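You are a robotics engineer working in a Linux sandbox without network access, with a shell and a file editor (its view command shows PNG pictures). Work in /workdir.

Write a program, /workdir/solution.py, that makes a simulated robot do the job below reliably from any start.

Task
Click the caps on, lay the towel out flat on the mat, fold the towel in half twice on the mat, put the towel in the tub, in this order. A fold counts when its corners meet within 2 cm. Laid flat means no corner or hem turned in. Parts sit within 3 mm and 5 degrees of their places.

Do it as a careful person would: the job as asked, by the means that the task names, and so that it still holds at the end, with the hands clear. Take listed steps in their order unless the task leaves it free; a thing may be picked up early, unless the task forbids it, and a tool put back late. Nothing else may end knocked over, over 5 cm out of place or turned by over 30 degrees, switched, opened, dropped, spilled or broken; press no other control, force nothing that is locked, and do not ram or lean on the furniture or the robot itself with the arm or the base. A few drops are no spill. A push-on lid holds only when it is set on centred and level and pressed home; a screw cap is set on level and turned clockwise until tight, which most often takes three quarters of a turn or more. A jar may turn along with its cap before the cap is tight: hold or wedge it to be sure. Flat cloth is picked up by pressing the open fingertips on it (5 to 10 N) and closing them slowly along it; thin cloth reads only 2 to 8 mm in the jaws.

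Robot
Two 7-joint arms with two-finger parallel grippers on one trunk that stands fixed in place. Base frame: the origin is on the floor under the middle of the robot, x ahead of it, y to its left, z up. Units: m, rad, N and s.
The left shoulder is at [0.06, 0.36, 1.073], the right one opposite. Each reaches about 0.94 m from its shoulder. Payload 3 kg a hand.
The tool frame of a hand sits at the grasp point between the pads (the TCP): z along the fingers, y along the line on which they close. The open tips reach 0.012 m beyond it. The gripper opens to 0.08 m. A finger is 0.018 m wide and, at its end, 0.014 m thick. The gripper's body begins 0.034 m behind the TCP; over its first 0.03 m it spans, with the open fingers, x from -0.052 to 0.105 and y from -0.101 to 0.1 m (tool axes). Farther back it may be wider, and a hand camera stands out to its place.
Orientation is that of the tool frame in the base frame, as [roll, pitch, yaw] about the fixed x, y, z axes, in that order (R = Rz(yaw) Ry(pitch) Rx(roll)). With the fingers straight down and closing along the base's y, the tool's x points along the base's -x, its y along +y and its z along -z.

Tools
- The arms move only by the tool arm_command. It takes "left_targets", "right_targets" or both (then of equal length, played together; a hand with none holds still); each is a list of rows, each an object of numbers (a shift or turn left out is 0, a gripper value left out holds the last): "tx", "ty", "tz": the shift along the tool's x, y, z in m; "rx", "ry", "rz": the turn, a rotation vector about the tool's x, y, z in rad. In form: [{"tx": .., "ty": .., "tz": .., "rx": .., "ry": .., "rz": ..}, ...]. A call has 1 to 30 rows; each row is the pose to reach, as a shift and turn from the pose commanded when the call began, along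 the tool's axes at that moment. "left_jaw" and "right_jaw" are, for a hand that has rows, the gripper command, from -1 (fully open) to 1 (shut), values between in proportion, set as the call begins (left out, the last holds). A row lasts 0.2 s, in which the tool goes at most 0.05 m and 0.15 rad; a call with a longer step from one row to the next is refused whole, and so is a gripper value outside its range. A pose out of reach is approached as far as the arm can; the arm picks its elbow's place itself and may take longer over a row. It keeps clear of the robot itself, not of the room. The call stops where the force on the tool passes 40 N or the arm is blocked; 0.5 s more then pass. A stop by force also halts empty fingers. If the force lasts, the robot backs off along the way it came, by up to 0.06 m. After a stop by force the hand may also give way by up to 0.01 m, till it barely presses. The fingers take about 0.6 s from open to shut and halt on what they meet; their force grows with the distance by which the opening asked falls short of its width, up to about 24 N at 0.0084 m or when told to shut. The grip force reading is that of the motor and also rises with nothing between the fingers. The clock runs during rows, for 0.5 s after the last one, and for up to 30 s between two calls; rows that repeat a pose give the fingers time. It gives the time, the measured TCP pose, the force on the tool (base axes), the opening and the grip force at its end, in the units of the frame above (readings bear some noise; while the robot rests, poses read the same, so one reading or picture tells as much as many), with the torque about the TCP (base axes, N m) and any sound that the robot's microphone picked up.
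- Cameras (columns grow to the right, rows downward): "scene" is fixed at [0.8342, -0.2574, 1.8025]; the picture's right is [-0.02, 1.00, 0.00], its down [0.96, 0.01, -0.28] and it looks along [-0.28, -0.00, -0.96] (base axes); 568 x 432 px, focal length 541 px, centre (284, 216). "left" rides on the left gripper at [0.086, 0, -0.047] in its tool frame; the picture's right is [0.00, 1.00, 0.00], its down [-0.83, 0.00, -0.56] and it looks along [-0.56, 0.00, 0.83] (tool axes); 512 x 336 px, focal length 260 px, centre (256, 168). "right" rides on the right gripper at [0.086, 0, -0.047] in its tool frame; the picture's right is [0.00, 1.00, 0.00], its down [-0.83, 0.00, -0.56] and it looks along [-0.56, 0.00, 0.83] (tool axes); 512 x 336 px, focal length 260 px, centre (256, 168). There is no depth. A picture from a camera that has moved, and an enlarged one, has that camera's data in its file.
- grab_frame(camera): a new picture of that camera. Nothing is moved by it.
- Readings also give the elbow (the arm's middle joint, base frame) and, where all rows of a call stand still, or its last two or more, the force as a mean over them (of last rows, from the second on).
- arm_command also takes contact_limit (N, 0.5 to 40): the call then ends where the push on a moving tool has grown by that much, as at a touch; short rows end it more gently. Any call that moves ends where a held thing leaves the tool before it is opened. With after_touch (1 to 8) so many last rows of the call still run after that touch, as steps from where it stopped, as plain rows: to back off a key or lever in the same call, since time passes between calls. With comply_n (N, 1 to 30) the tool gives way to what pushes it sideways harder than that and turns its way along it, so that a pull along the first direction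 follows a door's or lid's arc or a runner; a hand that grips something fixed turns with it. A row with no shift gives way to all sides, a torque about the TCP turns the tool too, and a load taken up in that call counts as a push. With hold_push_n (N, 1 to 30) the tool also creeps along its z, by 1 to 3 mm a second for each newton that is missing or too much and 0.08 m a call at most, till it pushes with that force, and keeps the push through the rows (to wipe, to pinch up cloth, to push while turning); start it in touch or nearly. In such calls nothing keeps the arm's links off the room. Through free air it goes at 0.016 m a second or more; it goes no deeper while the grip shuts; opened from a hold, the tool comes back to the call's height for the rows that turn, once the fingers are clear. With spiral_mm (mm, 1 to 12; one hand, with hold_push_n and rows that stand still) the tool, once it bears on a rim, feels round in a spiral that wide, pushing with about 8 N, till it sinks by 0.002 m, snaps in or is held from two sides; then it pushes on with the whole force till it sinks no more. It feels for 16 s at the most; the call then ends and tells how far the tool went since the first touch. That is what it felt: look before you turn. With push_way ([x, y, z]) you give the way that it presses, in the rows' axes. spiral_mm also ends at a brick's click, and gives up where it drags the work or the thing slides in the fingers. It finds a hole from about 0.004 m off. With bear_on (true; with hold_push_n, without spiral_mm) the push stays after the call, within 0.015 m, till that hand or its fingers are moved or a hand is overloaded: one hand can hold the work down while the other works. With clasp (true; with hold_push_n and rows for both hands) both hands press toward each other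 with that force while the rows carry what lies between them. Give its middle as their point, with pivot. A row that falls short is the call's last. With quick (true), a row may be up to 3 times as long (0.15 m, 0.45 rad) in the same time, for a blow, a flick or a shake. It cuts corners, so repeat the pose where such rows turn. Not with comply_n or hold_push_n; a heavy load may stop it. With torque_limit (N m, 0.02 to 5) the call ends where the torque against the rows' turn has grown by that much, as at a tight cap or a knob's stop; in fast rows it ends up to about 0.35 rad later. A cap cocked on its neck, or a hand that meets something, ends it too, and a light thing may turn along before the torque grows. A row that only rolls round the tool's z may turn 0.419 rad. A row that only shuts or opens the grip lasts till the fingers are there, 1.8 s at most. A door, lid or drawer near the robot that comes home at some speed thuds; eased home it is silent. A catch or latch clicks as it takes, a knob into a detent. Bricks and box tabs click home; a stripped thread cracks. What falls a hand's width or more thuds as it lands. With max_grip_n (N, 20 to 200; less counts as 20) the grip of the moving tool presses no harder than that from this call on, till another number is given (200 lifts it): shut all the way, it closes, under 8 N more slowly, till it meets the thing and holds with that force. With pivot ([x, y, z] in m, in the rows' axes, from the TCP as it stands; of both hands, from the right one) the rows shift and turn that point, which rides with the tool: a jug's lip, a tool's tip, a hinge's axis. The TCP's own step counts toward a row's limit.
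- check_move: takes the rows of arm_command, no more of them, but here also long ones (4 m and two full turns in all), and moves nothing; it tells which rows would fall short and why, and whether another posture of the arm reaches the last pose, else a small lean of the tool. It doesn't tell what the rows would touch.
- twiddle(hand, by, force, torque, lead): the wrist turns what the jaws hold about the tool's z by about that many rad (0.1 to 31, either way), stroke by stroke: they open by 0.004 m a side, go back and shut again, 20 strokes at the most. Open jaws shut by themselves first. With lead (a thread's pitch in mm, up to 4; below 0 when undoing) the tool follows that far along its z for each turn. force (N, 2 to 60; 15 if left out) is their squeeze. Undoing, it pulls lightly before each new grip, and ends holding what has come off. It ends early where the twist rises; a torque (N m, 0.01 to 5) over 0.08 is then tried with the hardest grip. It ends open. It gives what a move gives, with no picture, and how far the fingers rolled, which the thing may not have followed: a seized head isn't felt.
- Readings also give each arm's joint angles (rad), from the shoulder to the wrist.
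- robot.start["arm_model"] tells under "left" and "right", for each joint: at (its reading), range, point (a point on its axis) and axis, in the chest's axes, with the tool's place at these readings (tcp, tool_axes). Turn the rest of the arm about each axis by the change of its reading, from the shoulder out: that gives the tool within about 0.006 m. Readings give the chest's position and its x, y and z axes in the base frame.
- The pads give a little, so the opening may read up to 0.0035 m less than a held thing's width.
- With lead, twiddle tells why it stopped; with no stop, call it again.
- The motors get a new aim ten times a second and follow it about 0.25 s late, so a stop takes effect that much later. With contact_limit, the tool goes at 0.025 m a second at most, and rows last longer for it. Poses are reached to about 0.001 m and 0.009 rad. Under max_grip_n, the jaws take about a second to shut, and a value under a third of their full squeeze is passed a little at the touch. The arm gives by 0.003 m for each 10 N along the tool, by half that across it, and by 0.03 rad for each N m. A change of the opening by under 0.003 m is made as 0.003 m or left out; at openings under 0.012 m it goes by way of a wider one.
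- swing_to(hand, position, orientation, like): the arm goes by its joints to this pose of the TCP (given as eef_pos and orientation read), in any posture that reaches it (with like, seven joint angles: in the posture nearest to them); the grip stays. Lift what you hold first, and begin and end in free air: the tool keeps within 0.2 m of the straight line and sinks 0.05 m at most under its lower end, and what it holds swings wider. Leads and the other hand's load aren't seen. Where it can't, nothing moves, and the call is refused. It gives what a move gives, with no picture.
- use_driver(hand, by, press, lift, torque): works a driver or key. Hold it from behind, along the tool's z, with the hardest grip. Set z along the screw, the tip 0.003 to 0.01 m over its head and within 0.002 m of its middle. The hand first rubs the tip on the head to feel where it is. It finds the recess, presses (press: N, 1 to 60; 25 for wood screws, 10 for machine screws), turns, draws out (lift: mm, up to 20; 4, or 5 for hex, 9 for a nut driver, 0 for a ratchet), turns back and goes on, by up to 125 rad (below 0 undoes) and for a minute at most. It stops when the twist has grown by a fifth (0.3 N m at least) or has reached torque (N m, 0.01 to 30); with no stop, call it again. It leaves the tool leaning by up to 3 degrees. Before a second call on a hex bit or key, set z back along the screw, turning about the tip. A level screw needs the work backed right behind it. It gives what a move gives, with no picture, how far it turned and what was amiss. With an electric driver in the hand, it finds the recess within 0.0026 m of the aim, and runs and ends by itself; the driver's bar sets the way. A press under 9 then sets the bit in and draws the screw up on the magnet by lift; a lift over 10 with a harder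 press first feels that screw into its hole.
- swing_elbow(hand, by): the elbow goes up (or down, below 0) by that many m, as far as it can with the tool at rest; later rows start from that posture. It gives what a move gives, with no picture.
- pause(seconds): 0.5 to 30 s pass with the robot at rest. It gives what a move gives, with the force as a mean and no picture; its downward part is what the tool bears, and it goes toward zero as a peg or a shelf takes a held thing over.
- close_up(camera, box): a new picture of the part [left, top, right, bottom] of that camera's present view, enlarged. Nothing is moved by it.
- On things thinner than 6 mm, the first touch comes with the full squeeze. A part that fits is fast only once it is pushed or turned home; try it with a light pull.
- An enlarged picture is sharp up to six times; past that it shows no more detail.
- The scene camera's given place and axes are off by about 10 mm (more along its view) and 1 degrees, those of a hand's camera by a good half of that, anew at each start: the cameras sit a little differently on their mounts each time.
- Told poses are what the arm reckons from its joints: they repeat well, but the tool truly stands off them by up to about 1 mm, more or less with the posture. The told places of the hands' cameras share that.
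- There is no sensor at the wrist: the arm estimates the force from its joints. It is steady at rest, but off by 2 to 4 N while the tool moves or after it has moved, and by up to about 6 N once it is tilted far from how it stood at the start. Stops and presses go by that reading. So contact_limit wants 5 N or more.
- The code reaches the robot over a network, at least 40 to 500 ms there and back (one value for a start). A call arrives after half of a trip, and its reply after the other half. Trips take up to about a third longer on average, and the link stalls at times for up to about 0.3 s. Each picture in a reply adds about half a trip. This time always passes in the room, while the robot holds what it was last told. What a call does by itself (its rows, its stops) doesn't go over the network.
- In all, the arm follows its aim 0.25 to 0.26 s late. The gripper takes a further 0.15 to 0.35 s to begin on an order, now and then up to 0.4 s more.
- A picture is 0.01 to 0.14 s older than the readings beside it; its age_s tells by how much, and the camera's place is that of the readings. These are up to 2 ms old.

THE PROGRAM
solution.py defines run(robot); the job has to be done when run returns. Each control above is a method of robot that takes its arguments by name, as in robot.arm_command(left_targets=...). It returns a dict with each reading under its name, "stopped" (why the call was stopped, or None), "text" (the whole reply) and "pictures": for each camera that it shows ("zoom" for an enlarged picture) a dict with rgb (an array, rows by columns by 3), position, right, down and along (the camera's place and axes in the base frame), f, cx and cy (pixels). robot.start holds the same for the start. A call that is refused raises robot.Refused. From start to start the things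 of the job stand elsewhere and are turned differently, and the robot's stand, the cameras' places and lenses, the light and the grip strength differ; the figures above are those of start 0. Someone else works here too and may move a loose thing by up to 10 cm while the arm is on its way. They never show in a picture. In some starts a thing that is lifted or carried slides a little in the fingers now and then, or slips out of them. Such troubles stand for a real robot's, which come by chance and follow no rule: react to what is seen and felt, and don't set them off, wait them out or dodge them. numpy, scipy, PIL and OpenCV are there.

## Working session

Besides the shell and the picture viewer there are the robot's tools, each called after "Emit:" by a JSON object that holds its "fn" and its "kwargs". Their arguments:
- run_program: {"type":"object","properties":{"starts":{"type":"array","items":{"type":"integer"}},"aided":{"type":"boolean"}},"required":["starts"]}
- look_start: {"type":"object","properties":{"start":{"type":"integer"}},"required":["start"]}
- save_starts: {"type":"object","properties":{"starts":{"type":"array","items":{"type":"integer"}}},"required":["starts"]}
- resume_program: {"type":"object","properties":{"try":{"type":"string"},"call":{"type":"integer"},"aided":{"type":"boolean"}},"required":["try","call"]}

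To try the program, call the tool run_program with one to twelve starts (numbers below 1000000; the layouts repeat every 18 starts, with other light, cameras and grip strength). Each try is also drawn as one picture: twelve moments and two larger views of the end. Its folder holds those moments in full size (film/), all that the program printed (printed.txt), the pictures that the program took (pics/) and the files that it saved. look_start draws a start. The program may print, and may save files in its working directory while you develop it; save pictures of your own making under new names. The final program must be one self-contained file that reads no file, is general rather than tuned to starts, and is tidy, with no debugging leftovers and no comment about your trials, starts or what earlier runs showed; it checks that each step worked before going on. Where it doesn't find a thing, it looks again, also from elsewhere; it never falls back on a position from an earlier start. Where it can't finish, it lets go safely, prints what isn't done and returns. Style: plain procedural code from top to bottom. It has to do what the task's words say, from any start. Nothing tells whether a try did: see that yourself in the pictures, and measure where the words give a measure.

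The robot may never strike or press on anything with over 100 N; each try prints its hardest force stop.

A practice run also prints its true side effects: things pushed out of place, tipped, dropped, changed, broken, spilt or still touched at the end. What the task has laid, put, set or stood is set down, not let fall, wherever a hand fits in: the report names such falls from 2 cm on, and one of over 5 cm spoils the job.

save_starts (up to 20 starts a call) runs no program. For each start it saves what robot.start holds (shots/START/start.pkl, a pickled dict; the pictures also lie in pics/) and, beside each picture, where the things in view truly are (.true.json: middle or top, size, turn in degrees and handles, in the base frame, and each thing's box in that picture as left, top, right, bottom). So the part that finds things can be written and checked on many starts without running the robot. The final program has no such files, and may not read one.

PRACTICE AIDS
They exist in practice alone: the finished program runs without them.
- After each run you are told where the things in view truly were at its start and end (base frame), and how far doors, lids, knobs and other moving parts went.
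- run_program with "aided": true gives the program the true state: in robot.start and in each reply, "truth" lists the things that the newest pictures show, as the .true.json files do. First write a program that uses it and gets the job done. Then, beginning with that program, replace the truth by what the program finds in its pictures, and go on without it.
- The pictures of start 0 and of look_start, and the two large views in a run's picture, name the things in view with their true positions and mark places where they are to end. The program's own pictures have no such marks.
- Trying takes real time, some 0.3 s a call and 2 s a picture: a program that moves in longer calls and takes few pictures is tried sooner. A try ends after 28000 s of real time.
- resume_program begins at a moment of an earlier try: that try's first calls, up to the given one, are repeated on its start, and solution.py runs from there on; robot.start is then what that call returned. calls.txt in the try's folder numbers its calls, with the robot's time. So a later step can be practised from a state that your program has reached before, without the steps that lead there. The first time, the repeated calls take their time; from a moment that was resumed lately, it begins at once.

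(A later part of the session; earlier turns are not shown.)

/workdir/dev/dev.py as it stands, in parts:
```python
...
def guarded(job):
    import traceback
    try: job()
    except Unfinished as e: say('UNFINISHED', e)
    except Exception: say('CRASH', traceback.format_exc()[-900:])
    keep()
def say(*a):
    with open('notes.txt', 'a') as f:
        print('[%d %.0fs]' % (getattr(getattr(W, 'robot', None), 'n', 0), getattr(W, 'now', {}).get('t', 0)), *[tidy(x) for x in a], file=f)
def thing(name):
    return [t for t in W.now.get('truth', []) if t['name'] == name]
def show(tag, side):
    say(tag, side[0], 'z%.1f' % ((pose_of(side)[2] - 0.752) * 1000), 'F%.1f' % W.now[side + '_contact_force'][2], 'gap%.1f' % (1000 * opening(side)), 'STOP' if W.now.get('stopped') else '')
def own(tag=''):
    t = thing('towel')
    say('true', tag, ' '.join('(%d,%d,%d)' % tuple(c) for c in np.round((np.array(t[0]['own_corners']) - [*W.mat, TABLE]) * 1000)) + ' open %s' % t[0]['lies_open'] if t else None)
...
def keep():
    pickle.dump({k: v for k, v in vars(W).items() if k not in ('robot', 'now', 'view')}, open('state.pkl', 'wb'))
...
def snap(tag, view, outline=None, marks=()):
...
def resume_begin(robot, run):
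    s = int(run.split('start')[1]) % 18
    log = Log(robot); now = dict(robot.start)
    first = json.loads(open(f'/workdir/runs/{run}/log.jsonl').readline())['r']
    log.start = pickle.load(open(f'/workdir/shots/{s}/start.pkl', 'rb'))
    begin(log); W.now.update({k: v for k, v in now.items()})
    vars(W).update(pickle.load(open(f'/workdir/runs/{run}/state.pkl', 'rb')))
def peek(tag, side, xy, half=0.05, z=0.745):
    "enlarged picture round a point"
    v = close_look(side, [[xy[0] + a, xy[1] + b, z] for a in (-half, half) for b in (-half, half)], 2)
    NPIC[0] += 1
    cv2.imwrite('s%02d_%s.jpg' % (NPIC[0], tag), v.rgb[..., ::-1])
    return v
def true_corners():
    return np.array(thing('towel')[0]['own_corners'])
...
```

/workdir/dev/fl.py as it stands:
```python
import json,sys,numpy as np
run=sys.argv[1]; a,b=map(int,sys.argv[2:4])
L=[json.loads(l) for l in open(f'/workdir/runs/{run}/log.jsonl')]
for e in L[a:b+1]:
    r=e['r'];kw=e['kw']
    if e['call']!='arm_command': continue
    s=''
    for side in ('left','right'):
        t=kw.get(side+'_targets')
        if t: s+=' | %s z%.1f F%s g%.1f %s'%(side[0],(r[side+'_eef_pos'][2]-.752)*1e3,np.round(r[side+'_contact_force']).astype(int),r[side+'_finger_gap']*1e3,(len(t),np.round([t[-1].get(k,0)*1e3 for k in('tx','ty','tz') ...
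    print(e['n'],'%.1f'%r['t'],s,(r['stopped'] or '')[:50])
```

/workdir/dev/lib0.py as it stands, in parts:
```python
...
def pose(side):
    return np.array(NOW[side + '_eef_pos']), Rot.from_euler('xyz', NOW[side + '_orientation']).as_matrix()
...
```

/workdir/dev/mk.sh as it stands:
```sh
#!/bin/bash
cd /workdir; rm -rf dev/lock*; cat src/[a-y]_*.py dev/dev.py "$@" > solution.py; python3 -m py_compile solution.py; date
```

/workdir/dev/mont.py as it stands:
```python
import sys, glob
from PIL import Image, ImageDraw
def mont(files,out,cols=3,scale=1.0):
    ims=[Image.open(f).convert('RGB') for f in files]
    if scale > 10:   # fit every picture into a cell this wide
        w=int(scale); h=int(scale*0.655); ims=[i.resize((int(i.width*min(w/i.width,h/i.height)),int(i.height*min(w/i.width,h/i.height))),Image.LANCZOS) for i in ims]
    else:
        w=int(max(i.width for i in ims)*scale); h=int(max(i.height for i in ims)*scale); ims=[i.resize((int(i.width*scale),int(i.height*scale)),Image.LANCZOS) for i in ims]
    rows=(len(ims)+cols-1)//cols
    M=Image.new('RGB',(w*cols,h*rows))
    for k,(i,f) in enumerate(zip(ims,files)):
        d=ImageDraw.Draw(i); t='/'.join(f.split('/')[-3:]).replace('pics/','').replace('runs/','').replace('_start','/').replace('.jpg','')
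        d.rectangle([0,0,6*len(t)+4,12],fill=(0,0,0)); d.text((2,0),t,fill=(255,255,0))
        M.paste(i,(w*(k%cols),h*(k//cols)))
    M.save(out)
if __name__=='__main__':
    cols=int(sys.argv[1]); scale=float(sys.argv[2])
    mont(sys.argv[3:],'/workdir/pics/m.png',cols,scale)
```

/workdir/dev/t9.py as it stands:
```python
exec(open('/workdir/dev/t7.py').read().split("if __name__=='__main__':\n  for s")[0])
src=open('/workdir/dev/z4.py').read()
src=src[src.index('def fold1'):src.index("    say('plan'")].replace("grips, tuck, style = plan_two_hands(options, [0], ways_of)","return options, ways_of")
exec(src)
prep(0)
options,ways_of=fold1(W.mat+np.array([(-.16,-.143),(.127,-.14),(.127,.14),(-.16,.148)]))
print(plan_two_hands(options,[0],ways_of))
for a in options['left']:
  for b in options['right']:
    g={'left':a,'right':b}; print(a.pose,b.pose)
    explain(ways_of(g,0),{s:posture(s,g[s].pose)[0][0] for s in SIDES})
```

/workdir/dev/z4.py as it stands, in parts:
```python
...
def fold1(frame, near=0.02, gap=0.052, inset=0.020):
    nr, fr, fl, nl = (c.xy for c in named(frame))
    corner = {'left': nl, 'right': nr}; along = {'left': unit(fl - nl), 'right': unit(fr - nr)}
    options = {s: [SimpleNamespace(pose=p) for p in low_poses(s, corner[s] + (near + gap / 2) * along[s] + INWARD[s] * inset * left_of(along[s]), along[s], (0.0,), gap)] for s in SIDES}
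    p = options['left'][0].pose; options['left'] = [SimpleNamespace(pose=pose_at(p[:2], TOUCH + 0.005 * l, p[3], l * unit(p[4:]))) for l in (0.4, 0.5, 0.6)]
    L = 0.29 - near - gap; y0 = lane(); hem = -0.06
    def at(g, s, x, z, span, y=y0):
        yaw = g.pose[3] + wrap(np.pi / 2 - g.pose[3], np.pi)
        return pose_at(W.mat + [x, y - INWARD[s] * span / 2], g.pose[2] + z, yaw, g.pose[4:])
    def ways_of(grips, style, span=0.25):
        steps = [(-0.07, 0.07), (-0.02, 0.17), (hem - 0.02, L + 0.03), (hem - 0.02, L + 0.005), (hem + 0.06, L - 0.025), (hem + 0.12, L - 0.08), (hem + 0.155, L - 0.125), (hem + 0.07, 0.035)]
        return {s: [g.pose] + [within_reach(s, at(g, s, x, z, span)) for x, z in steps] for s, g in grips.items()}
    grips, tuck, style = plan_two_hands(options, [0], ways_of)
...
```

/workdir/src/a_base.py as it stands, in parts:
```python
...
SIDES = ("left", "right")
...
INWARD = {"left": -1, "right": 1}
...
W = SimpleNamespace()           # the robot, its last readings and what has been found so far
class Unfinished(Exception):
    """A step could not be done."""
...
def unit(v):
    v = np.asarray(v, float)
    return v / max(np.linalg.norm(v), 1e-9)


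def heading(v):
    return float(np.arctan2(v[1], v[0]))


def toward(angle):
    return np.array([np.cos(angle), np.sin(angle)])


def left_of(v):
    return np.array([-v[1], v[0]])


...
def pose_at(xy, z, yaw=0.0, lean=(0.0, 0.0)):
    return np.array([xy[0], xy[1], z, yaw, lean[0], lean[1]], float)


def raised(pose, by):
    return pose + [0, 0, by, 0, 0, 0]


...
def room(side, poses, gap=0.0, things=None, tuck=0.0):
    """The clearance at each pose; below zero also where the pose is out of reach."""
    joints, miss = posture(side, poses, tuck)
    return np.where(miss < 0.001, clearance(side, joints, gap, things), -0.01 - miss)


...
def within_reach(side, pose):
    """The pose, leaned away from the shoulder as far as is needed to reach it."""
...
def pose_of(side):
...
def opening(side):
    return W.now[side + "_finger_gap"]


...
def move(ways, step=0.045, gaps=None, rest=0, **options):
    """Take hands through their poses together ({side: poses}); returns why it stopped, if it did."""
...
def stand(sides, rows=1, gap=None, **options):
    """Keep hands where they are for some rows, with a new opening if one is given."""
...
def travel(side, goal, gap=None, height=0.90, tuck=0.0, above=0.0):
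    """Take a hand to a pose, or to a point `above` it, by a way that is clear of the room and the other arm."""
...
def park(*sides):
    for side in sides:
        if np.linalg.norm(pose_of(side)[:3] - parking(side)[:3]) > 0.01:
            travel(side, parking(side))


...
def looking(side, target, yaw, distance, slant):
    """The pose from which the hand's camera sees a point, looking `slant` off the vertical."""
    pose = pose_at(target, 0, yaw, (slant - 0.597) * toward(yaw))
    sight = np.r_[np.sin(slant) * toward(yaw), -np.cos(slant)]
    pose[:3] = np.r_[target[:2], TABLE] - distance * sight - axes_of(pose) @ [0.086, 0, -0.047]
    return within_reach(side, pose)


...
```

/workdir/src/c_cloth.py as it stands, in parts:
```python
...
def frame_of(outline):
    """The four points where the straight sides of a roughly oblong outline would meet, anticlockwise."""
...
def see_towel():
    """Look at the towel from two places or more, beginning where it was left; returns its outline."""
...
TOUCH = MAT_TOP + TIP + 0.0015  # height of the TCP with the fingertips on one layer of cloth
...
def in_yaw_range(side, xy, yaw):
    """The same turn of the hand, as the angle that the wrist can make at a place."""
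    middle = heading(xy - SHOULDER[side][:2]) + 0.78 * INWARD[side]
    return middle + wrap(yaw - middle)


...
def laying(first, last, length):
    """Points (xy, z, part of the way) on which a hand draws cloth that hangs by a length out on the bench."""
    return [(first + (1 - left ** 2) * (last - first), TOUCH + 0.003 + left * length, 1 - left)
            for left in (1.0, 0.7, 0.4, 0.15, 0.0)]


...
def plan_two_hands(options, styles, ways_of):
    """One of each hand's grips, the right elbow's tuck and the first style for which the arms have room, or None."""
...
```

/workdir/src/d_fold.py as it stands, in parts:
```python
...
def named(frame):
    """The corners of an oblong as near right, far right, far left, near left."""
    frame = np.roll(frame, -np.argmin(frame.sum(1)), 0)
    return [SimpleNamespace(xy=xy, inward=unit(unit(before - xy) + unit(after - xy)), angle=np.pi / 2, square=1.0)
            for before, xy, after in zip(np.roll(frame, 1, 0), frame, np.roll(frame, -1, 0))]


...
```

```bash
cd /workdir; python3 - <<'E'
s=open('dev/z4.py').read()
s=s.replace("""[SimpleNamespace(pose=pose_at(p[:2], TOUCH + 0.005 * l, p[3], l * unit(p[4:]))) for l in (0.4, 0.5, 0.6)]""","""[SimpleNamespace(pose=pose_at(p[:2], TOUCH + 0.005 * l, y, (0, -l))) for l in (0.2, 0.4) for y in (p[3] % np.pi - np.pi, p[3] % np.pi)]""")
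open('dev/z4.py','w').write(s)
E
python3 dev/t9.py; dev/mk.sh dev/z4.py
```

```text
({'left': namespace(pose=array([ 0.5254, -0.1291,  0.7555,  1.5429,  0.    , -0.2   ])), 'right': namespace(pose=array([ 0.5258, -0.3775,  0.7545, -1.5603,  0.    , -0.    ]))}, 0.0, 0)
[ 0.5254 -0.1291  0.7555 -1.5987  0.     -0.2   ] [ 0.5258 -0.3775  0.7545 -1.5603  0.     -0.    ]
    left  [(-0.019, 'tub', 56, 1)]
    right  []
    between 0.066 48
[ 0.5254 -0.1291  0.7555 -1.5987  0.     -0.2   ] [ 0.5258 -0.3775  0.7545  1.5812 -0.      0.    ]
    left  [(-0.019, 'tub', 56, 1)]
    right  []
    between 0.066 48
[ 0.5254 -0.1291  0.7555  1.5429  0.     -0.2   ] [ 0.5258 -0.3775  0.7545 -1.5603  0.     -0.    ]
    left  []
    right  []
    between 0.045 0
[ 0.5254 -0.1291  0.7555  1.5429  0.     -0.2   ] [ 0.5258 -0.3775  0.7545  1.5812 -0.      0.    ]
    left  []
    right  []
    between 0.069 1
[ 0.5254 -0.1291  0.7565 -1.5987  0.     -0.4   ] [ 0.5258 -0.3775  0.7545 -1.5603  0.     -0.    ]
    left  [(-0.021, 'tub', 56, 2)]
    right  []
    between 0.076 0
[ 0.5254 -0.1291  0.7565 -1.5987  0.     -0.4   ] [ 0.5258 -0.3775  0.7545  1.5812 -0.      0.    ]
    left  [(-0.021, 'tub', 56, 2)]
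    right  []
    between 0.076 0
[ 0.5254 -0.1291  0.7565  1.5429  0.     -0.4   ] [ 0.5258 -0.3775  0.7545 -1.5603  0.     -0.    ]
    left  []
    right  []
    between 0.062 0
[ 0.5254 -0.1291  0.7565  1.5429  0.     -0.4   ] [ 0.5258 -0.3775  0.7545  1.5812 -0.      0.    ]
    left  []
    right  []
    between 0.076 0
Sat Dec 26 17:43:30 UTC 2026
```

Emit:
{"fn": "resume_program", "kwargs": {"try": "022_start0", "call": 106, "aided": true}}

```text
start 0: the program ran to its end; ended at 252 s after 49 calls; force stops 0; side effects: none; picture: runs/033_start0/film.png
truly, at the start (base frame, m): glue manifold middle [0.608, -0.524, 0.763], turned 174.0 degrees; yellow port cap middle [0.719, -0.497, 0.749], turned -79.0 degrees; yellow port cap middle [0.585, -0.6, 0.749], turned -129.0 degrees; yellow port cap middle [0.468, -0.465, 0.749], turned 120.0 degrees; yellow port cap middle [0.453, -0.558, 0.749], turned -37.0 degrees; towel middle [0.77, 0.027, 0.756], its own corners [[0.745, 0.028, 0.741], [0.714, -0.04, 0.756], [0.729, 0.003, 0.777], [0.832, 0.138, 0.741]], 28% lying open; mat top [0.64, -0.255, 0.741], turned -90.0 degrees; tub middle [0.54, 0.07, 0.765], turned -90.0 degrees; burnt screen middle [0.89, -0.095, 0.765], turned -90.0 degrees; new screen middle [0.875, -0.155, 0.765], turned -90.0 degrees; screen retainer middle [0.92, -0.035, 0.745], turned -90.0 degrees
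truly, at the end (base frame, m): glue manifold middle [0.608, -0.524, 0.763], turned 174.0 degrees; yellow port cap middle [0.719, -0.497, 0.749], turned -79.0 degrees; yellow port cap middle [0.585, -0.6, 0.749], turned -129.0 degrees; yellow port cap middle [0.468, -0.465, 0.749], turned 120.0 degrees; yellow port cap middle [0.453, -0.558, 0.749], turned -37.0 degrees; towel middle [0.657, -0.257, 0.746], its own corners [[0.615, -0.398, 0.744], [0.562, -0.399, 0.752], [0.593, -0.108, 0.742], [0.688, -0.11, 0.746]], 51% lying open; mat top [0.64, -0.255, 0.741], turned -90.0 degrees; tub top [0.54, 0.073, 0.744], turned -91.0 degrees; test record slip middle [0.475, 0.34, 0.881], its own corners [[0.425, 0.374, 0.88], [0.425, 0.306, 0.881], [0.525, 0.306, 0.88], [0.525, 0.374, 0.88]], 100% lying open; rubber stamp middle [0.59, 0.355, 0.918], turned -90.0 degrees; test record slip middle [0.479, 0.412, 0.881], its own corners [[0.429, 0.446, 0.88], [0.429, 0.378, 0.88], [0.529, 0.378, 0.88], [0.529, 0.446, 0.88]], 100% lying open; test record slip middle [0.475, 0.484, 0.881], its own corners [[0.425, 0.518, 0.88], [0.425, 0.45, 0.88], [0.525, 0.45, 0.88], [0.525, 0.518, 0.88]], 100% lying open; ink pad middle [0.585, 0.455, 0.886], turned -88.0 degrees; tub middle [0.54, 0.073, 0.765], turned -91.0 degrees; bronze bush middle [0.69, 0.435, 0.912], slid to 0.0 (shut 0.0, open 0.01); stem guide block middle [0.69, 0.435, 0.895], turned -96.0 degrees
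truly, parts that move: bronze bush slides from 0 (shut) to 10 (open) mm: 0 at the start, 0 to 0 on the way, 0 at the end
```

```bash
cd /workdir; cat runs/033_start0/notes.txt; python3 dev/fl.py 033_start0 10 34; python3 dev/mont.py 3 520 runs/033_start0/s0[1-9]*.jpg
```

```text
[12 191s] true flat (-151,-146,8) (125,-140,2) (122,133,16) (-165,142,2) open 0.96
[12 191s]    dist (276,390,288,273,404,287)
[12 191s] plan ([ 0.518 -0.127  0.756  1.549  0.    -0.2  ],[ 0.531 -0.377  0.754 -1.529  0.    -0.   ]) 0
[19 206s] down l z4.4 F6.0 gap51.3 
[19 206s] down r z2.8 F6.6 gap52.0 
[20 209s] pinched l z4.4 F4.9 gap2.4 
[20 209s] pinched r z2.8 F7.0 gap2.4 
[20 209s] span 0.2511
[24 216s] true half (81,-147,69) (-77,-145,14) (-40,139,2) (95,134,63) open 0.57
[24 216s]    dist (167,317,281,286,331,148)
[26 221s] landed l z5.9 F9.8 gap2.4 
[26 221s] landed r z4.6 F5.2 gap2.4 
[27 221s] true landed (17,-151,2) (-77,-145,14) (-41,140,2) (76,133,2) open 0.53
[27 221s]    dist (94,296,290,287,317,117)
[29 224s] true open (-17,-148,2) (-77,-145,14) (-42,140,2) (56,138,2) open 0.5
[29 224s]    dist (61,289,295,287,312,98)
[30 226s] true open (-25,-146,3) (-77,-145,14) (-45,144,2) (53,141,3) open 0.5
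[30 226s]    dist (53,290,297,291,314,98)
[31 228s] true open (-25,-145,4) (-82,-145,4) (-47,146,2) (51,142,3) open 0.51
[31 228s]    dist (56,291,296,293,316,98)
[31 228s] slid l z5.3 F8.1 gap56.4 
[31 228s] slid r z3.8 F4.0 gap56.1 
[46 248s] true fold1 (-25,-144,4) (-78,-145,12) (-47,146,2) (48,144,6) open 0.51
[46 248s]    dist (53,290,297,292,315,95)
11 191.0  | r z318.9 F[ 2 -1  1] g79.9 (1, [0, -1, 0]) 
15 198.9  | l z23.4 F[ 2 -1 -2] g52.4 (3, [-26, 13, 57]) 
17 203.3  | r z23.1 F[-1 -1  0] g56.1 (2, [1, 0, 65]) 
18 204.4  | l z8.8 F[ 0 -1 -1] g52.4 (2, [-3, 0, 15]) | r z7.3 F[-1 -2  2] g52.0 (2, [-1, 0, 16]) 
19 206.5  | l z4.4 F[ 2 -1  6] g51.3 (2, [-2, 0, 7]) | r z2.8 F[-1 -1  7] g52.0 (2, [0, 0, 6]) 
20 209.2  | l z4.4 F[0 0 5] g2.4 (2, [0, 0, 0]) | r z2.8 F[2 0 7] g2.4 (2, [0, 0, 0]) 
21 212.7  | l z248.2 F[ 1 -1 -2] g2.4 (13, [50, -43, -242]) | r z248.5 F[1 0 0] g2.4 (13, [-2, 28, -248]) 
22 216.1  | l z96.7 F[ 2 -1 -1] g2.4 (14, [-93, -114, 179]) | r z94.9 F[ 1  1 -2] g2.4 (14, [0, 175, 153]) 
25 219.5  | l z15.6 F[ 0 -1  6] g2.4 (10, [-29, 62, 65]) | r z11.0 F[0 0 0] g2.4 (10, [-4, -77, 85]) 
26 221.0  | l z5.9 F[ 0 -5 10] g2.4 (4, [-3, 2, 13]) | r z4.6 F[2 2 5] g2.4 (4, [0, 0, 10]) 
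28 222.6  | l z5.8 F[ 4 -2  8] g2.4 (3, [0, 20, 0]) | r z4.7 F[3 1 6] g2.4 (3, [0, -20, 0]) 
29 224.2  | l z5.6 F[ 6 -1  8] g20.4 (5, [0, 9, 0]) | r z4.3 F[2 0 5] g20.1 (5, [0, -9, 0]) 
30 226.5  | l z5.6 F[ 3 -1  9] g38.8 (5, [0, 9, 0]) | r z4.0 F[2 0 5] g37.7 (5, [0, -9, 0]) 
31 228.2  | l z5.3 F[ 6 -1  8] g56.4 (5, [0, 9, 0]) | r z3.8 F[3 0 4] g56.1 (5, [0, -9, 0]) 
32 229.2  | l z48.5 F[ 0  1 -3] g55.8 (2, [10, -1, -49]) | r z50.8 F[ 2 -2 -1] g55.8 (2, [0, 0, -50]) 
```

View /workdir/pics/m.png

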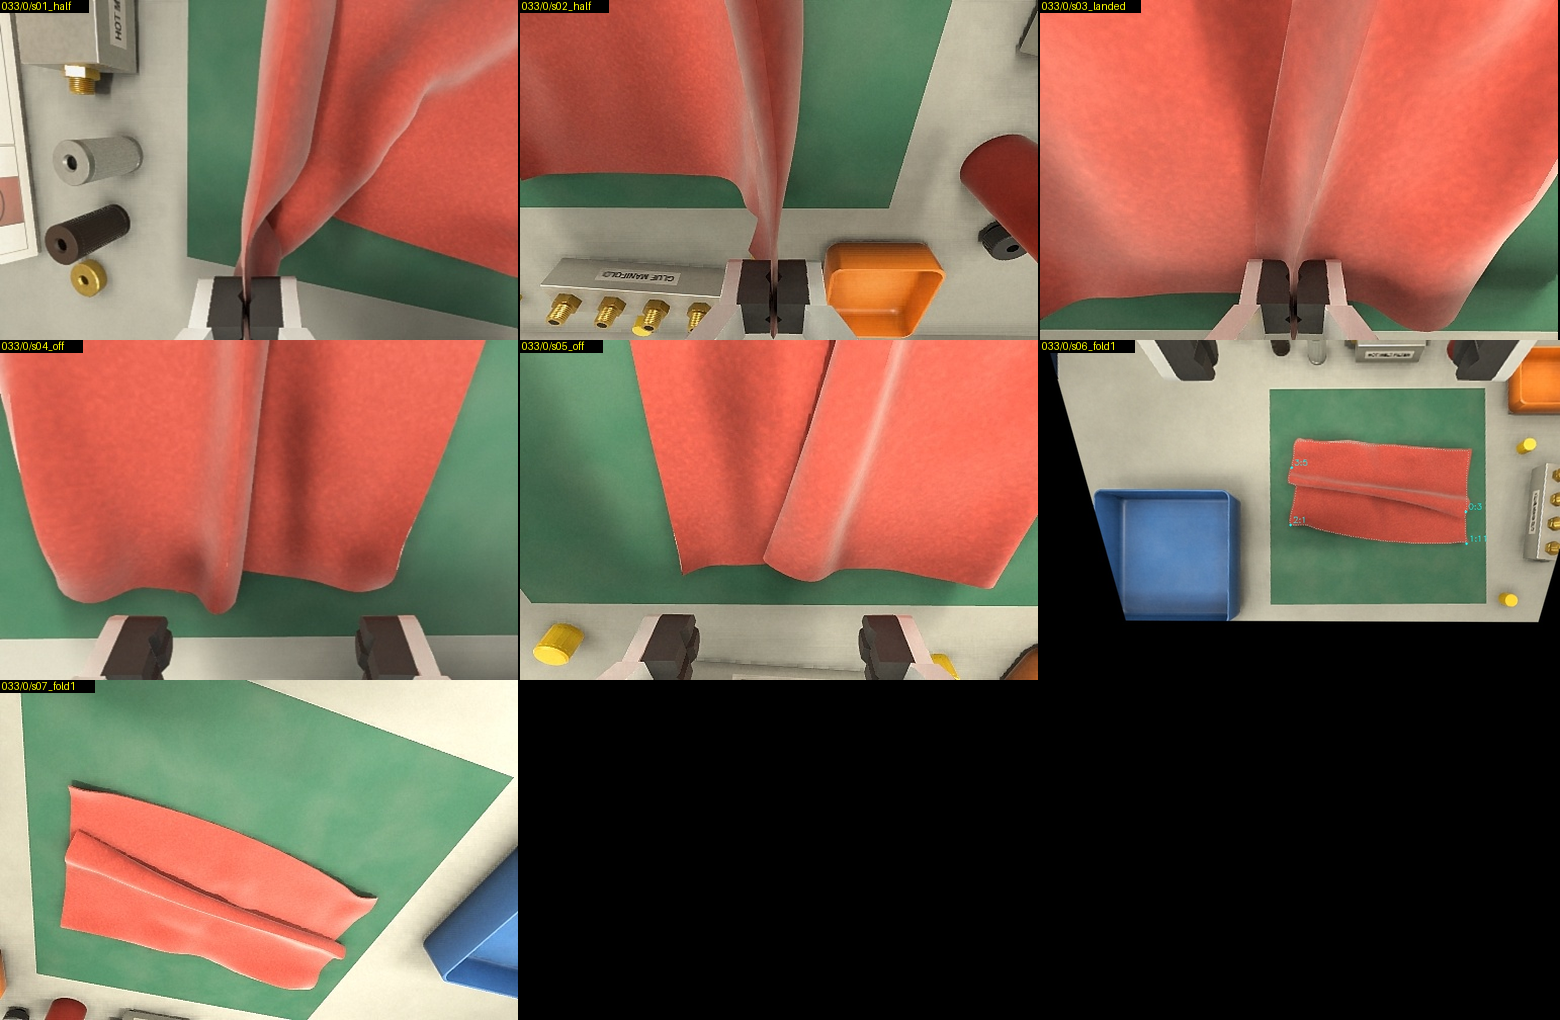

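```bash
cd /workdir; cat dev/z1.py; for r in 023 024 025 026 027 028; do echo == $r; cut -c1-150 runs/${r}_start*/notes.txt | grep -v "dist\b.*xx" | head -24; done
```

```text
def meet(tag):
    if not thing('towel'): return say(tag, 'unseen')
    C = true_corners(); own(tag)
    say('   dist', [int(1000 * np.linalg.norm(C[i] - C[j])) for i, j in itertools.combinations(range(4), 2)])
def side_view(tag, side, xy, yaw=0.0, d=0.25):
    travel(side, looking(side, xy, yaw, d, 0.7), 0.08); peek(tag, side, xy, 0.12)
def iron(side, c, d=0.02):
    pose = low_poses(side, c.xy + d * c.inward, left_of(c.inward), (0.0, 0.2, -0.2), 0.03)[0]
    travel(side, pose, 0.0, 0.80, above=0.04); peek('iron0', side, c.xy + 0.02 * c.inward, 0.04)
    move({side: raised(pose, 0.012)}); touch_down({side: pose}, 5); show('down', side)
    stand([side], 3, 0.022); show('opened', side)
    move({side: raised(pose, 0.04)}); peek('iron1', side, c.xy + 0.02 * c.inward, 0.04)
def fold1(frame, gap=0.05, inset=0.008, radial=False):
    nr, fr, fl, nl = (c.xy for c in named(frame))
    mids = {'left': (nl + fl) / 2, 'right': (nr + fr) / 2}
    v = unit(mids['left'] - mids['right']); u = -left_of(v)
    options = {s: [SimpleNamespace(pose=p) for p in low_poses(s, mids[s] + INWARD[s] * inset * v, v if radial else u, (0.0,), gap)] for s in SIDES}
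    c0 = (mids['left'] + mids['right']) / 2
    def ways_of(grips, style):
        last = W.mat + [-0.07, c0[1] - W.mat[1]]; first = last + 0.16 * u
        steps = [(c0, TOUCH + 0.06, 0), (c0, TOUCH + 0.13, 0), (first, TOUCH + 0.16, 0)] + laying(first, last, 0.14)
        return {s: [g.pose] + [pose_at(g.pose[:2] + xy - c0, z + (g.pose[2] - TOUCH) + 0.003 * part, g.pose[3], g.pose[4:] + part * style * u) for xy, z, part in steps] for s, g in grips.items()}
    grips, tuck, style = plan_two_hands(options, [0.3, 0.0], ways_of)
    say('plan', [g.pose for g in grips.values()], tuck, style)
    park('right')
    for s in SIDES: travel(s, grips[s].pose, gap, 0.84, tuck * (s == 'right'), 0.02)
    touch_down({s: g.pose for s, g in grips.items()}, 8)
    for s in SIDES: show('down', s)
    stand(SIDES, 3, 0.0, max_grip_n=20)
    for s in SIDES: show('pinched', s); peek('pinched', s, grips[s].pose[:2], 0.07)
    meet('pinched')
    if not all(opening(s) > 0.001 for s in SIDES): raise Unfinished('no hold')
    ways = ways_of(grips, style)
    move({s: w[1:4] for s, w in ways.items()}, step=0.025, rest=2)
    v = look('scene'); meet('up')
    for s in SIDES: peek('up', s, W.mat, 0.3)
    move({s: w[4:] for s, w in ways.items()}, step=0.02)
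    let_go(*SIDES)
    W.towel = W.mat; outline = see_towel(); snap('fold1', W.view, outline); meet('fold1')
    return frame_of(outline)
def fold2(frame, gap=0.04, force=8, side='right', inset=0.008):
    nr, fr, fl, nl = (c.xy for c in named(frame))
    v = unit(nl - nr); u = -left_of(v); c0 = (nl + nr) / 2 + inset * u
    yaw = heading(u); pose = pose_at(c0, TOUCH + 0.003, yaw, 0.0 * u)
    travel(side, pose, gap, 0.84, 0, 0.025)
    touch_down({side: pose}, force); show('down', side)
    stand([side], 3, 0.0, max_grip_n=20); show('pinched', side); peek('pinched2', side, c0, 0.1)
    last = W.mat + 0.09 * v - 0.02 * u; first = last - 0.22 * v
    tilt = -0.75 * u
    way = [pose_at(c0 + 0.01 * u, TOUCH + 0.06, yaw, 0.3 * tilt), pose_at(c0 + 0.05 * u, TOUCH + 0.16, yaw, 0.8 * tilt), pose_at(c0 + 0.08 * u, TOUCH + 0.22, yaw, tilt), pose_at(first, TOUCH + 0.22, yaw, tilt)]
    way += [pose_at(xy, z + 0.01 * part, yaw, tilt - part * 0.3 * v) for xy, z, part in laying(first, last, 0.20)]
    say('room', room(side, np.array(way)))
    move({side: way[:4]}, step=0.025, rest=2); show('up', side)
    travel('left', looking('left', first, -1.5, 0.5, 1.0)); peek('up2', 'left', first, 0.14, 0.85); meet('up2'); park('left')
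    move({side: way[4:]}, step=0.02); let_go(side)
    outline = see_towel(); snap('fold2', W.view, outline); meet('fold2')
    side_view('fold2', 'right', W.towel, 0.8)
def job():
    W.towel = W.mat
    outline = see_towel(); frame = frame_of(outline); meet('flat')
    frame = fold1(frame, 0.078, 0.009); keep()
    side_view('fold1', 'right', W.towel, 0.3, 0.35)
    fold2(frame, 0.07, 8, 'right', 0.01)
def run(robot):
    resume_begin(robot, '022_start0')
    guarded(job)
== 023
[6 184s] true flat (-151,-146,8) (125,-140,2) (122,133,16) (-165,142,2) open 0.96
[6 184s]    dist (276,390,288,273,404,287)
[6 184s] CRASH Traceback (most recent call last):
  File "solution.py", line 1226, in guarded
    try: job()
         ~~~^^
  File "solution.py", line 1360, in job
    iron('left', named(frame)[2]); meet('ironed'); park('left')
    ~~~~^^^^^^^^^^^^^^^^^^^^^^^^^
  File "solution.py", line 1313, in iron
    pose = low_poses(side, c.xy + d * c.inward, left_of(c.inward), (0.0, 0.2, -0.2), 0.03)[0]
           ~~~~~~~~~~~~~~~~~~~~~~~~~~~~~~~~~~~~~~~~~~~~~~~~~~~~~~~~~~~~~~~~~~~~~~~~~~~~~~~^^^
IndexError: list index out of range

== 024
[6 184s] true flat (-151,-146,8) (125,-140,2) (122,133,16) (-165,142,2) open 0.96
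[6 184s]    dist (276,390,288,273,404,287)
[13 193s] down r z14.2 F5.8 gap0.3 
[14 196s] opened r z14.8 F1.6 gap22.4 
[16 197s] true ironed (-151,-146,8) (125,-140,2) (120,132,17) (-165,142,2) open 0.96
[16 197s]    dist (276,388,288,272,404,285)
[16 197s] plan ([ 0.616 -0.114  0.756  1.61   0.016 -0.4  ],[ 0.627 -0.386  0.754 -1.531  0.    -0.   ]) 0 0.3
[26 219s] pinched l z5.3 F1.9 gap2.4 
[27 219s] pinched r z3.1 F5.0 gap12.2 
[30 223s] true up (94,-134,42) (94,-146,30) (105,146,13) (98,152,43) open 0.1
[30 223s]    dist (16,281,286,292,298,31)
[42 240s] true fold1 (45,-137,2) (73,-148,2) (73,144,15) (35,154,10) open 0.55
[42 240s]    dist (30,282,291,292,304,39)
[47 251s] pinched r z3.4 F4.7 gap2.7 
[51 257s] true up2 (46,-133,2) (66,-90,37) (56,-48,44) (0,55,2) open 0.19
[51 257s]    dist (58,95,193,43,163,124)
[62 272s] true fold2 (40,-129,2) (61,-39,2) (53,-12,2) (-10,53,2) open 0.28
[62 272s]    dist (92,117,188,28,116,90)
== 025
[6 184s] true flat (-151,-146,8) (125,-140,2) (122,133,16) (-165,142,2) open 0.96
[6 184s]    dist (276,390,288,273,404,287)
[6 184s] plan ([ 0.616 -0.114  0.756  1.61   0.016 -0.4  ],[ 0.627 -0.386  0.754 -1.531  0.    -0.   ]) 0 0.3
[14 201s] down l z5.3 F4.6 gap36.0 
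[14 201s] down r z3.0 F10.0 gap35.7 
[15 208s] pinched l z5.3 F5.1 gap0.0 
[16 208s] pinched r z3.0 F7.5 gap0.3 
[17 208s] true pinched (-147,-147,8) (126,-141,2) (119,137,16) (-160,145,2) open 0.95
[17 208s]    dist (273,389,292,278,404,279)
[19 211s] true up (-147,-147,8) (126,-141,2) (119,137,16) (-160,145,2) open 0.95
[19 211s]    dist (273,389,292,278,404,279)
[21 215s] true laid (-147,-147,8) (126,-141,2) (119,137,16) (-160,145,2) open 0.95
[21 215s]    dist (273,389,292,278,404,279)
[32 229s] true fold1 (-152,-143,8) (126,-141,2) (119,138,16) (-162,145,2) open 0.96
[32 229s]    dist (278,390,288,279,405,281)
[36 238s] down r z3.2 F3.7 gap39.8 
[37 238s] ODD row 1 (right hand): the force on the tool passed its limit at 40 
[37 238s] pinched r z3.4 F1.4 gap24.1 STOP
[38 238s] room [0.106 0.184 0.189 0.143 0.143 0.134 0.084 0.034 0.015]
[39 243s] up r z222.4 F0.8 gap2.4 
[41 246s] true up2 (-89,-117,115) (48,-123,2) (-36,26,11) (-90,-113,118) open 0.27
[41 246s]    dist (177,184,5,171,180,183)
[52 265s] true fold2 (-68,-1,2) (48,-123,2) (-37,25,12) (-58,-13,2) open 0.32
[52 265s]    dist (168,41,15,170,152,44)
== 026
[6 184s] true flat (-151,-146,8) (125,-140,2) (122,133,16) (-165,142,2) open 0.96
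[6 184s]    dist (276,390,288,273,404,287)
[6 184s] CRASH Traceback (most recent call last):
  File "solution.py", line 1226, in guarded
    try: job()
         ~~~^^
  File "solution.py", line 1366, in job
    frame = fold1(frame, 0.048, 0.018, True); keep()
  File "solution.py", line 1328, in fold1
    grips, tuck, style = plan_two_hands(options, [0.3, 0.0], ways_of)
    ^^^^^^^^^^^^^^^^^^
TypeError: cannot unpack non-iterable NoneType object

== 027
[12 191s] true flat (-151,-146,8) (125,-140,2) (122,133,16) (-165,142,2) open 0.96
[12 191s]    dist (276,390,288,273,404,287)
[12 191s] plan ([ 0.616 -0.115  0.756  1.613  0.017 -0.4  ],[ 0.627 -0.384  0.754 -1.528  0.    -0.   ]) 0 0.3
[20 209s] down l z5.3 F3.2 gap77.9 
[20 209s] down r z3.1 F5.0 gap77.2 
[21 212s] pinched l z5.6 F2.9 gap3.7 
[22 212s] pinched r z3.2 F2.3 gap2.7 
[23 212s] true pinched (-117,-143,8) (106,-142,2) (94,153,10) (-127,147,2) open 0.78
[23 212s]    dist (223,363,290,295,371,221)
[25 216s] true up (98,-123,42) (100,-138,43) (95,155,46) (82,151,59) open 0.12
[25 216s]    dist (15,278,274,293,290,18)
[42 239s] true fold1 (40,-125,2) (52,-138,2) (37,155,13) (-20,161,5) open 0.5
[42 239s]    dist (17,280,292,293,307,57)
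[50 250s] down r z11.4 F6.7 gap68.7 
[51 256s] pinched r z8.8 F-0.2 gap0.0 
[52 256s] room [0.106 0.184 0.16  0.14  0.14  0.133 0.086 0.036 0.015]
[53 261s] up r z222.8 F1.0 gap0.0 
[55 264s] true up2 (39,-125,2) (51,-138,2) (37,155,14) (-21,159,11) open 0.51
[55 264s]    dist (17,280,290,293,305,58)
[69 286s] true fold2 (39,-125,2) (52,-137,2) (37,156,14) (-20,160,9) open 0.51
[69 286s]    dist (17,281,291,293,305,57)
== 028
[1 178s] before k2 sides 287 273 diag 390 z 15 hand z299.8
[4 185s] touch r z14.8 F0.3 gap0.3 STOP
[5 190s] circle r z3.9 F6.2 gap0.3 
[7 191s] after k2 sides 285 275 diag 396 z 9 hand z37.6
[13 203s] pinch 1_17_press_twist r z1.7 F2.0 gap2.4 
[19 211s] off k1 sides 282 270 diag 400 z 2 hand z39.7
[23 217s] touch r z13.6 F1.2 gap0.0 STOP
[24 222s] twist r z3.3 F3.5 gap0.0 
[26 223s] rubbed k1 sides 269 284 diag 402 z 1 hand z37.8
[32 235s] pinch 0_17_press_circle r z3.2 F0.9 gap2.7 
[36 240s] ODD row 1 (right hand): the force on the tool passed its limit at 40 
[38 244s] off k0 sides 273 265 diag 388 z 56 hand z42.8
[41 249s] touch r z3.1 F3.8 gap2.7 STOP
[42 249s] ODD row 15 (right hand): the force on the tool passed its limit at 4 
[42 253s] circle r z3.3 F1.6 gap2.7 STOP
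[44 254s] rubbed k0 sides 265 259 diag 377 z 54 hand z41.1
[50 266s] pinch 3_10_plain_along r z3.9 F2.4 gap4.1 
[54 271s] off k3 sides 22 285 diag 269 z 1 hand z40.7
[58 278s] touch r z5.8 F2.7 gap0.0 STOP
[59 282s] along r z5.3 F2.9 gap0.0 
[61 283s] rubbed k3 sides 31 281 diag 259 z 8 hand z39.7
[67 294s] pinch 2_10_press_twist r z3.5 F-0.3 gap0.0 
[73 302s] off k2 sides 282 266 diag 288 z 9 hand z39.7
[77 309s] touch r z3.4 F1.0 gap0.0 STOP
```

```bash
cd /workdir; ls runs/024_start0/*.jpg runs/027_start0/*.jpg | xargs -n1 basename | tr '\n' ' '; python3 dev/mont.py 3 480 runs/024_start0/s*fold1.jpg runs/024_start0/s*pinched2.jpg runs/027_start0/s*fold1.jpg runs/027_start0/s*pinched2.jpg
```

```text
s01_iron0.jpg s02_iron1.jpg s03_pinched.jpg s04_pinched.jpg s04_up.jpg s05_fold1.jpg s06_pinched2.jpg s07_up2.jpg s08_fold2.jpg s09_fold2.jpg s01_pinched.jpg s02_pinched.jpg s03_up.jpg s04_up.jpg s05_fold1.jpg s06_fold1.jpg s07_pinched2.jpg s08_up2.jpg s09_fold2.jpg s10_fold2.jpg 
```

View /workdir/pics/m.png

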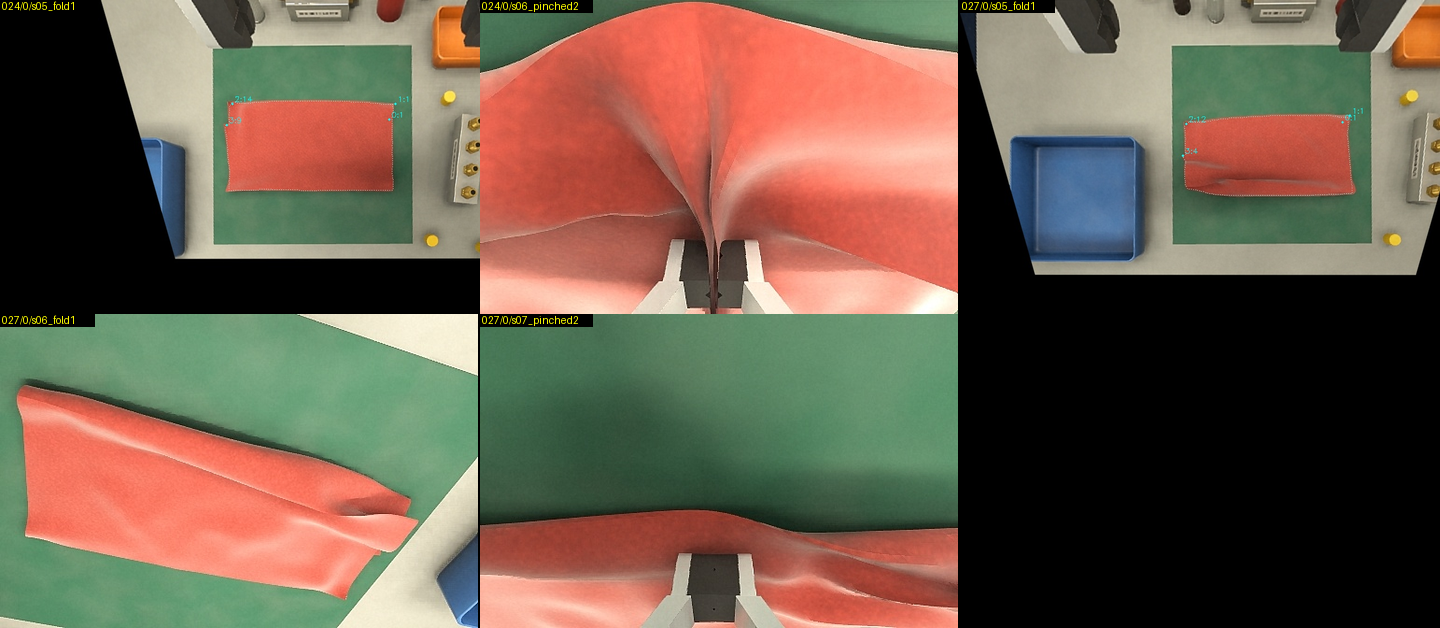

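```bash
cd /workdir; cat > dev/zc.py <<'E'
def meet(tag):
    if not thing('towel'): return say(tag, 'unseen')
    C = true_corners(); own(tag)
    say('   dist', [int(1000 * np.linalg.norm(C[i] - C[j])) for i, j in itertools.combinations(range(4), 2)])
def side_view(tag, side, xy, yaw=0.0, d=0.25, half=0.12):
    travel(side, looking(side, xy, yaw, d, 0.7), 0.08); peek(tag, side, xy, half)
def jaws(sides, gap, **o):
    for _ in range(3):
        if not stand(sides, 2, gap, **o)['stopped']: break
def shift(sides, by, **o):
    move({s: pose_of(s) + [*by, 0, 0, 0] for s in sides}, **o)
def flat_grips(side, xy, along, gap, layers=1):
    poses = []
    for lean, half in itertools.product((0.0, 0.2, 0.4, 0.55), (0.5, -0.5)):
        yaw = in_yaw_range(side, xy, heading(along) + half * np.pi)
        way = toward(yaw) * np.sign(toward(yaw)[1]) * INWARD[side]
        poses.append(pose_at(xy + 0.004 * lean * way, TOUCH + 0.005 * lean + 0.0012 * (layers - 1), yaw, lean * way))
    return [SimpleNamespace(pose=pose) for pose, space in zip(poses, room(side, np.array(poses), gap)) if space > 0.001]
def bear_down(poses, depth=0.0015):
    move({s: raised(p, 0.006) for s, p in poses.items()}, step=0.01)
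    move({s: raised(p, -depth) for s, p in poses.items()}, step=0.004)
def lift_fold(frame, gap=0.056, inset=0.02, bias=0.015):
    nr, fr, fl, nl = (c.xy for c in named(frame))
    mids = {'left': (nl + fl) / 2, 'right': (nr + fr) / 2}
    v = unit(mids['left'] - mids['right']); u = -left_of(v)
    options = {s: flat_grips(s, mids[s] + INWARD[s] * inset * v + bias * u, u, gap) for s in SIDES}
    c0 = (mids['left'] + mids['right']) / 2 + bias * u
    def ways_of(grips, style):
        last = W.mat + [-0.07, c0[1] - W.mat[1]]; first = last + 0.15 * u
        steps = [(c0, TOUCH + 0.06, 0), (c0, TOUCH + 0.13, 0), (first, TOUCH + 0.165, 0)] + laying(first, last, 0.145)
        return {s: [g.pose] + [within_reach(s, pose_at(g.pose[:2] + xy - c0, z + (g.pose[2] - TOUCH) + 0.003 * part, g.pose[3], g.pose[4:] - part * style * u)) for xy, z, part in steps] for s, g in grips.items()}
    grips, tuck, style = plan_two_hands(options, [0.0], ways_of)
    say('plan', [g.pose for g in grips.values()], tuck, style)
    park('right')
    for s in SIDES: travel(s, grips[s].pose, gap, 0.84, tuck * (s == 'right'), 0.02)
    bear_down({s: g.pose for s, g in grips.items()})
    jaws(SIDES, 0.0, max_grip_n=20)
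    for s in SIDES: show('pinched', s)
    meet('pinched')
    if not all(opening(s) > 0.001 for s in SIDES): raise Unfinished('no hold')
    ways = ways_of(grips, style)
    move({s: w[1:4] for s, w in ways.items()}, step=0.025, rest=2); meet('up')
    move({s: w[4:] for s, w in ways.items()}, step=0.02)
    jaws(SIDES, 0.03, max_grip_n=200)
    move({s: [pose_of(s) + [0, 0, 0.006, 0, 0, 0], pose_of(s) + [*(-0.045 * u), 0.004, 0, 0, 0], pose_of(s) + [*(-0.05 * u), 0.06, 0, 0, 0]] for s in SIDES}, step=0.015)
    for s in SIDES: peek('off', s, pose_of(s)[:2], 0.1)
    W.towel = W.mat; outline = see_towel(); snap('fold1', W.view, outline); meet('fold1')
    return frame_of(outline)
def pull_top(frame, w0=0.142, short=0.0):
    nr, fr, fl, nl = (c.xy for c in named(frame))
    ends = {'left': (nl, fl), 'right': (nr, fr)}; v = unit(fl - fr); u = -left_of(v)
    m = {s: 2 * (np.linalg.norm(b - a) - w0) for s, (a, b) in ends.items()}; say('mismatch', list(m.values()))
    options = {s: flat_grips(s, ends[s][1] - (m[s] + 0.035) * u + INWARD[s] * 0.025 * v, u, 0.0, 2) for s in SIDES}
    ways_of = lambda grips, style: {s: [g.pose, g.pose + [*((m[s] - short) * u), 0, 0, 0, 0]] for s, g in grips.items()}
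    grips, tuck, _ = plan_two_hands(options, [0], ways_of); park('right')
    for s in SIDES: travel(s, grips[s].pose, 0.0, 0.84, tuck * (s == 'right'), 0.02)
    bear_down({s: g.pose for s, g in grips.items()})
    for s in SIDES: show('down', s); peek('down', s, pose_of(s)[:2], 0.1)
    move({s: pose_of(s) + [*((m[s] - short) * u), 0, 0, 0, 0] for s in SIDES}, step=0.006)
    shift(SIDES, [0, 0, 0.06])
    for s in SIDES: peek('pulled', s, pose_of(s)[:2], 0.1)
    W.towel = W.mat; outline = see_towel(); snap('fold1', W.view, outline); meet('pulled')
    frame = frame_of(outline); say('sides', np.linalg.norm(frame - np.roll(frame, 1, 0), axis=1))
    return frame
E
cat > dev/z5.py <<'E'
def job():
    W.towel = W.mat
    outline = see_towel(); frame = frame_of(outline); meet('flat')
    frame = lift_fold(frame); keep()
    frame = pull_top(frame); keep()
    side_view('fold1', 'right', W.towel, 0.3, 0.35, 0.16)
def run(robot):
    resume_begin(robot, '022_start0')
    guarded(job)
E
dev/mk.sh dev/zc.py dev/z5.py
```

```text
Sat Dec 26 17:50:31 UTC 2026
```

Emit:
{"fn": "resume_program", "kwargs": {"try": "022_start0", "call": 106, "aided": true}}

```text
start 0: the program ran to its end; ended at 262 s after 57 calls; force stops 0; side effects: none; picture: runs/034_start0/film.png
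truly, at the start (base frame, m): glue manifold middle [0.608, -0.524, 0.763], turned 174.0 degrees; yellow port cap middle [0.719, -0.497, 0.749], turned -79.0 degrees; yellow port cap middle [0.585, -0.6, 0.749], turned -129.0 degrees; yellow port cap middle [0.468, -0.465, 0.749], turned 120.0 degrees; yellow port cap middle [0.453, -0.558, 0.749], turned -37.0 degrees; towel middle [0.77, 0.027, 0.756], its own corners [[0.745, 0.028, 0.741], [0.714, -0.04, 0.756], [0.729, 0.003, 0.777], [0.832, 0.138, 0.741]], 28% lying open; mat top [0.64, -0.255, 0.741], turned -90.0 degrees; tub middle [0.54, 0.07, 0.765], turned -90.0 degrees; burnt screen middle [0.89, -0.095, 0.765], turned -90.0 degrees; new screen middle [0.875, -0.155, 0.765], turned -90.0 degrees; screen retainer middle [0.92, -0.035, 0.745], turned -90.0 degrees
truly, at the end (base frame, m): glue manifold middle [0.608, -0.524, 0.763], turned 174.0 degrees; yellow port cap middle [0.719, -0.497, 0.749], turned -79.0 degrees; yellow port cap middle [0.585, -0.6, 0.749], turned -129.0 degrees; yellow port cap middle [0.468, -0.465, 0.749], turned 120.0 degrees; yellow port cap middle [0.453, -0.558, 0.749], turned -37.0 degrees; towel middle [0.624, -0.254, 0.744], its own corners [[0.694, -0.395, 0.742], [0.678, -0.408, 0.744], [0.697, -0.117, 0.755], [0.691, -0.105, 0.752]], 50% lying open; mat top [0.64, -0.255, 0.741], turned -90.0 degrees; tub top [0.54, 0.073, 0.744], turned -91.0 degrees; test record slip middle [0.475, 0.34, 0.881], its own corners [[0.425, 0.374, 0.88], [0.425, 0.306, 0.881], [0.525, 0.306, 0.88], [0.525, 0.374, 0.88]], 100% lying open; rubber stamp middle [0.59, 0.355, 0.918], turned -90.0 degrees; test record slip middle [0.479, 0.412, 0.881], its own corners [[0.429, 0.446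, 0.88], [0.429, 0.378, 0.88], [0.529, 0.378, 0.88], [0.529, 0.446, 0.88]], 100% lying open; test record slip middle [0.475, 0.484, 0.881], its own corners [[0.425, 0.518, 0.88], [0.425, 0.45, 0.88], [0.525, 0.45, 0.88], [0.525, 0.518, 0.88]], 100% lying open; ink pad middle [0.585, 0.455, 0.886], turned -88.0 degrees; tub middle [0.54, 0.073, 0.765], turned -91.0 degrees; bronze bush middle [0.69, 0.435, 0.912], slid to 0.0 (shut 0.0, open 0.01); stem guide block middle [0.69, 0.435, 0.895], turned -96.0 degrees
truly, parts that move: bronze bush slides from 0 (shut) to 10 (open) mm: 0 at the start, 0 to 0 on the way, 0 at the end
```

```bash
cd /workdir; cat runs/034_start0/notes.txt; python3 dev/mont.py 3 480 runs/034_start0/s0[1-9]*.jpg
```

```text
[6 184s] true flat (-151,-146,8) (125,-140,2) (122,133,16) (-165,142,2) open 0.96
[6 184s]    dist (276,390,288,273,404,287)
[6 184s] plan ([ 0.632 -0.129  0.756  1.61   0.016 -0.4  ],[ 0.641 -0.373  0.754  1.61  -0.     0.   ]) 0 0
[14 200s] pinched l z5.0 F5.1 gap2.0 
[14 200s] pinched r z4.8 F8.4 gap5.4 
[14 200s] true pinched (-128,-147,8) (120,-143,2) (111,147,14) (-142,144,2) open 0.88
[14 200s]    dist (248,378,291,290,388,253)
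[15 203s] true up (88,-137,37) (95,-142,52) (86,146,34) (76,148,32) open 0.11
[15 203s]    dist (17,283,285,288,291,10)
[29 224s] true fold1 (53,-142,2) (38,-154,9) (54,138,16) (51,148,13) open 0.5
[29 224s]    dist (20,280,290,292,302,10)
[29 224s] mismatch (0.004432,0.0007108)
[36 238s] down l z3.8 F3.5 gap0.0 
[37 238s] down r z3.9 F6.4 gap0.0 
[54 258s] true pulled (54,-141,2) (38,-154,4) (57,137,15) (51,149,12) open 0.5
[54 258s]    dist (20,278,290,291,303,13)
[54 258s] sides [0.29  0.143 0.302 0.145]
```

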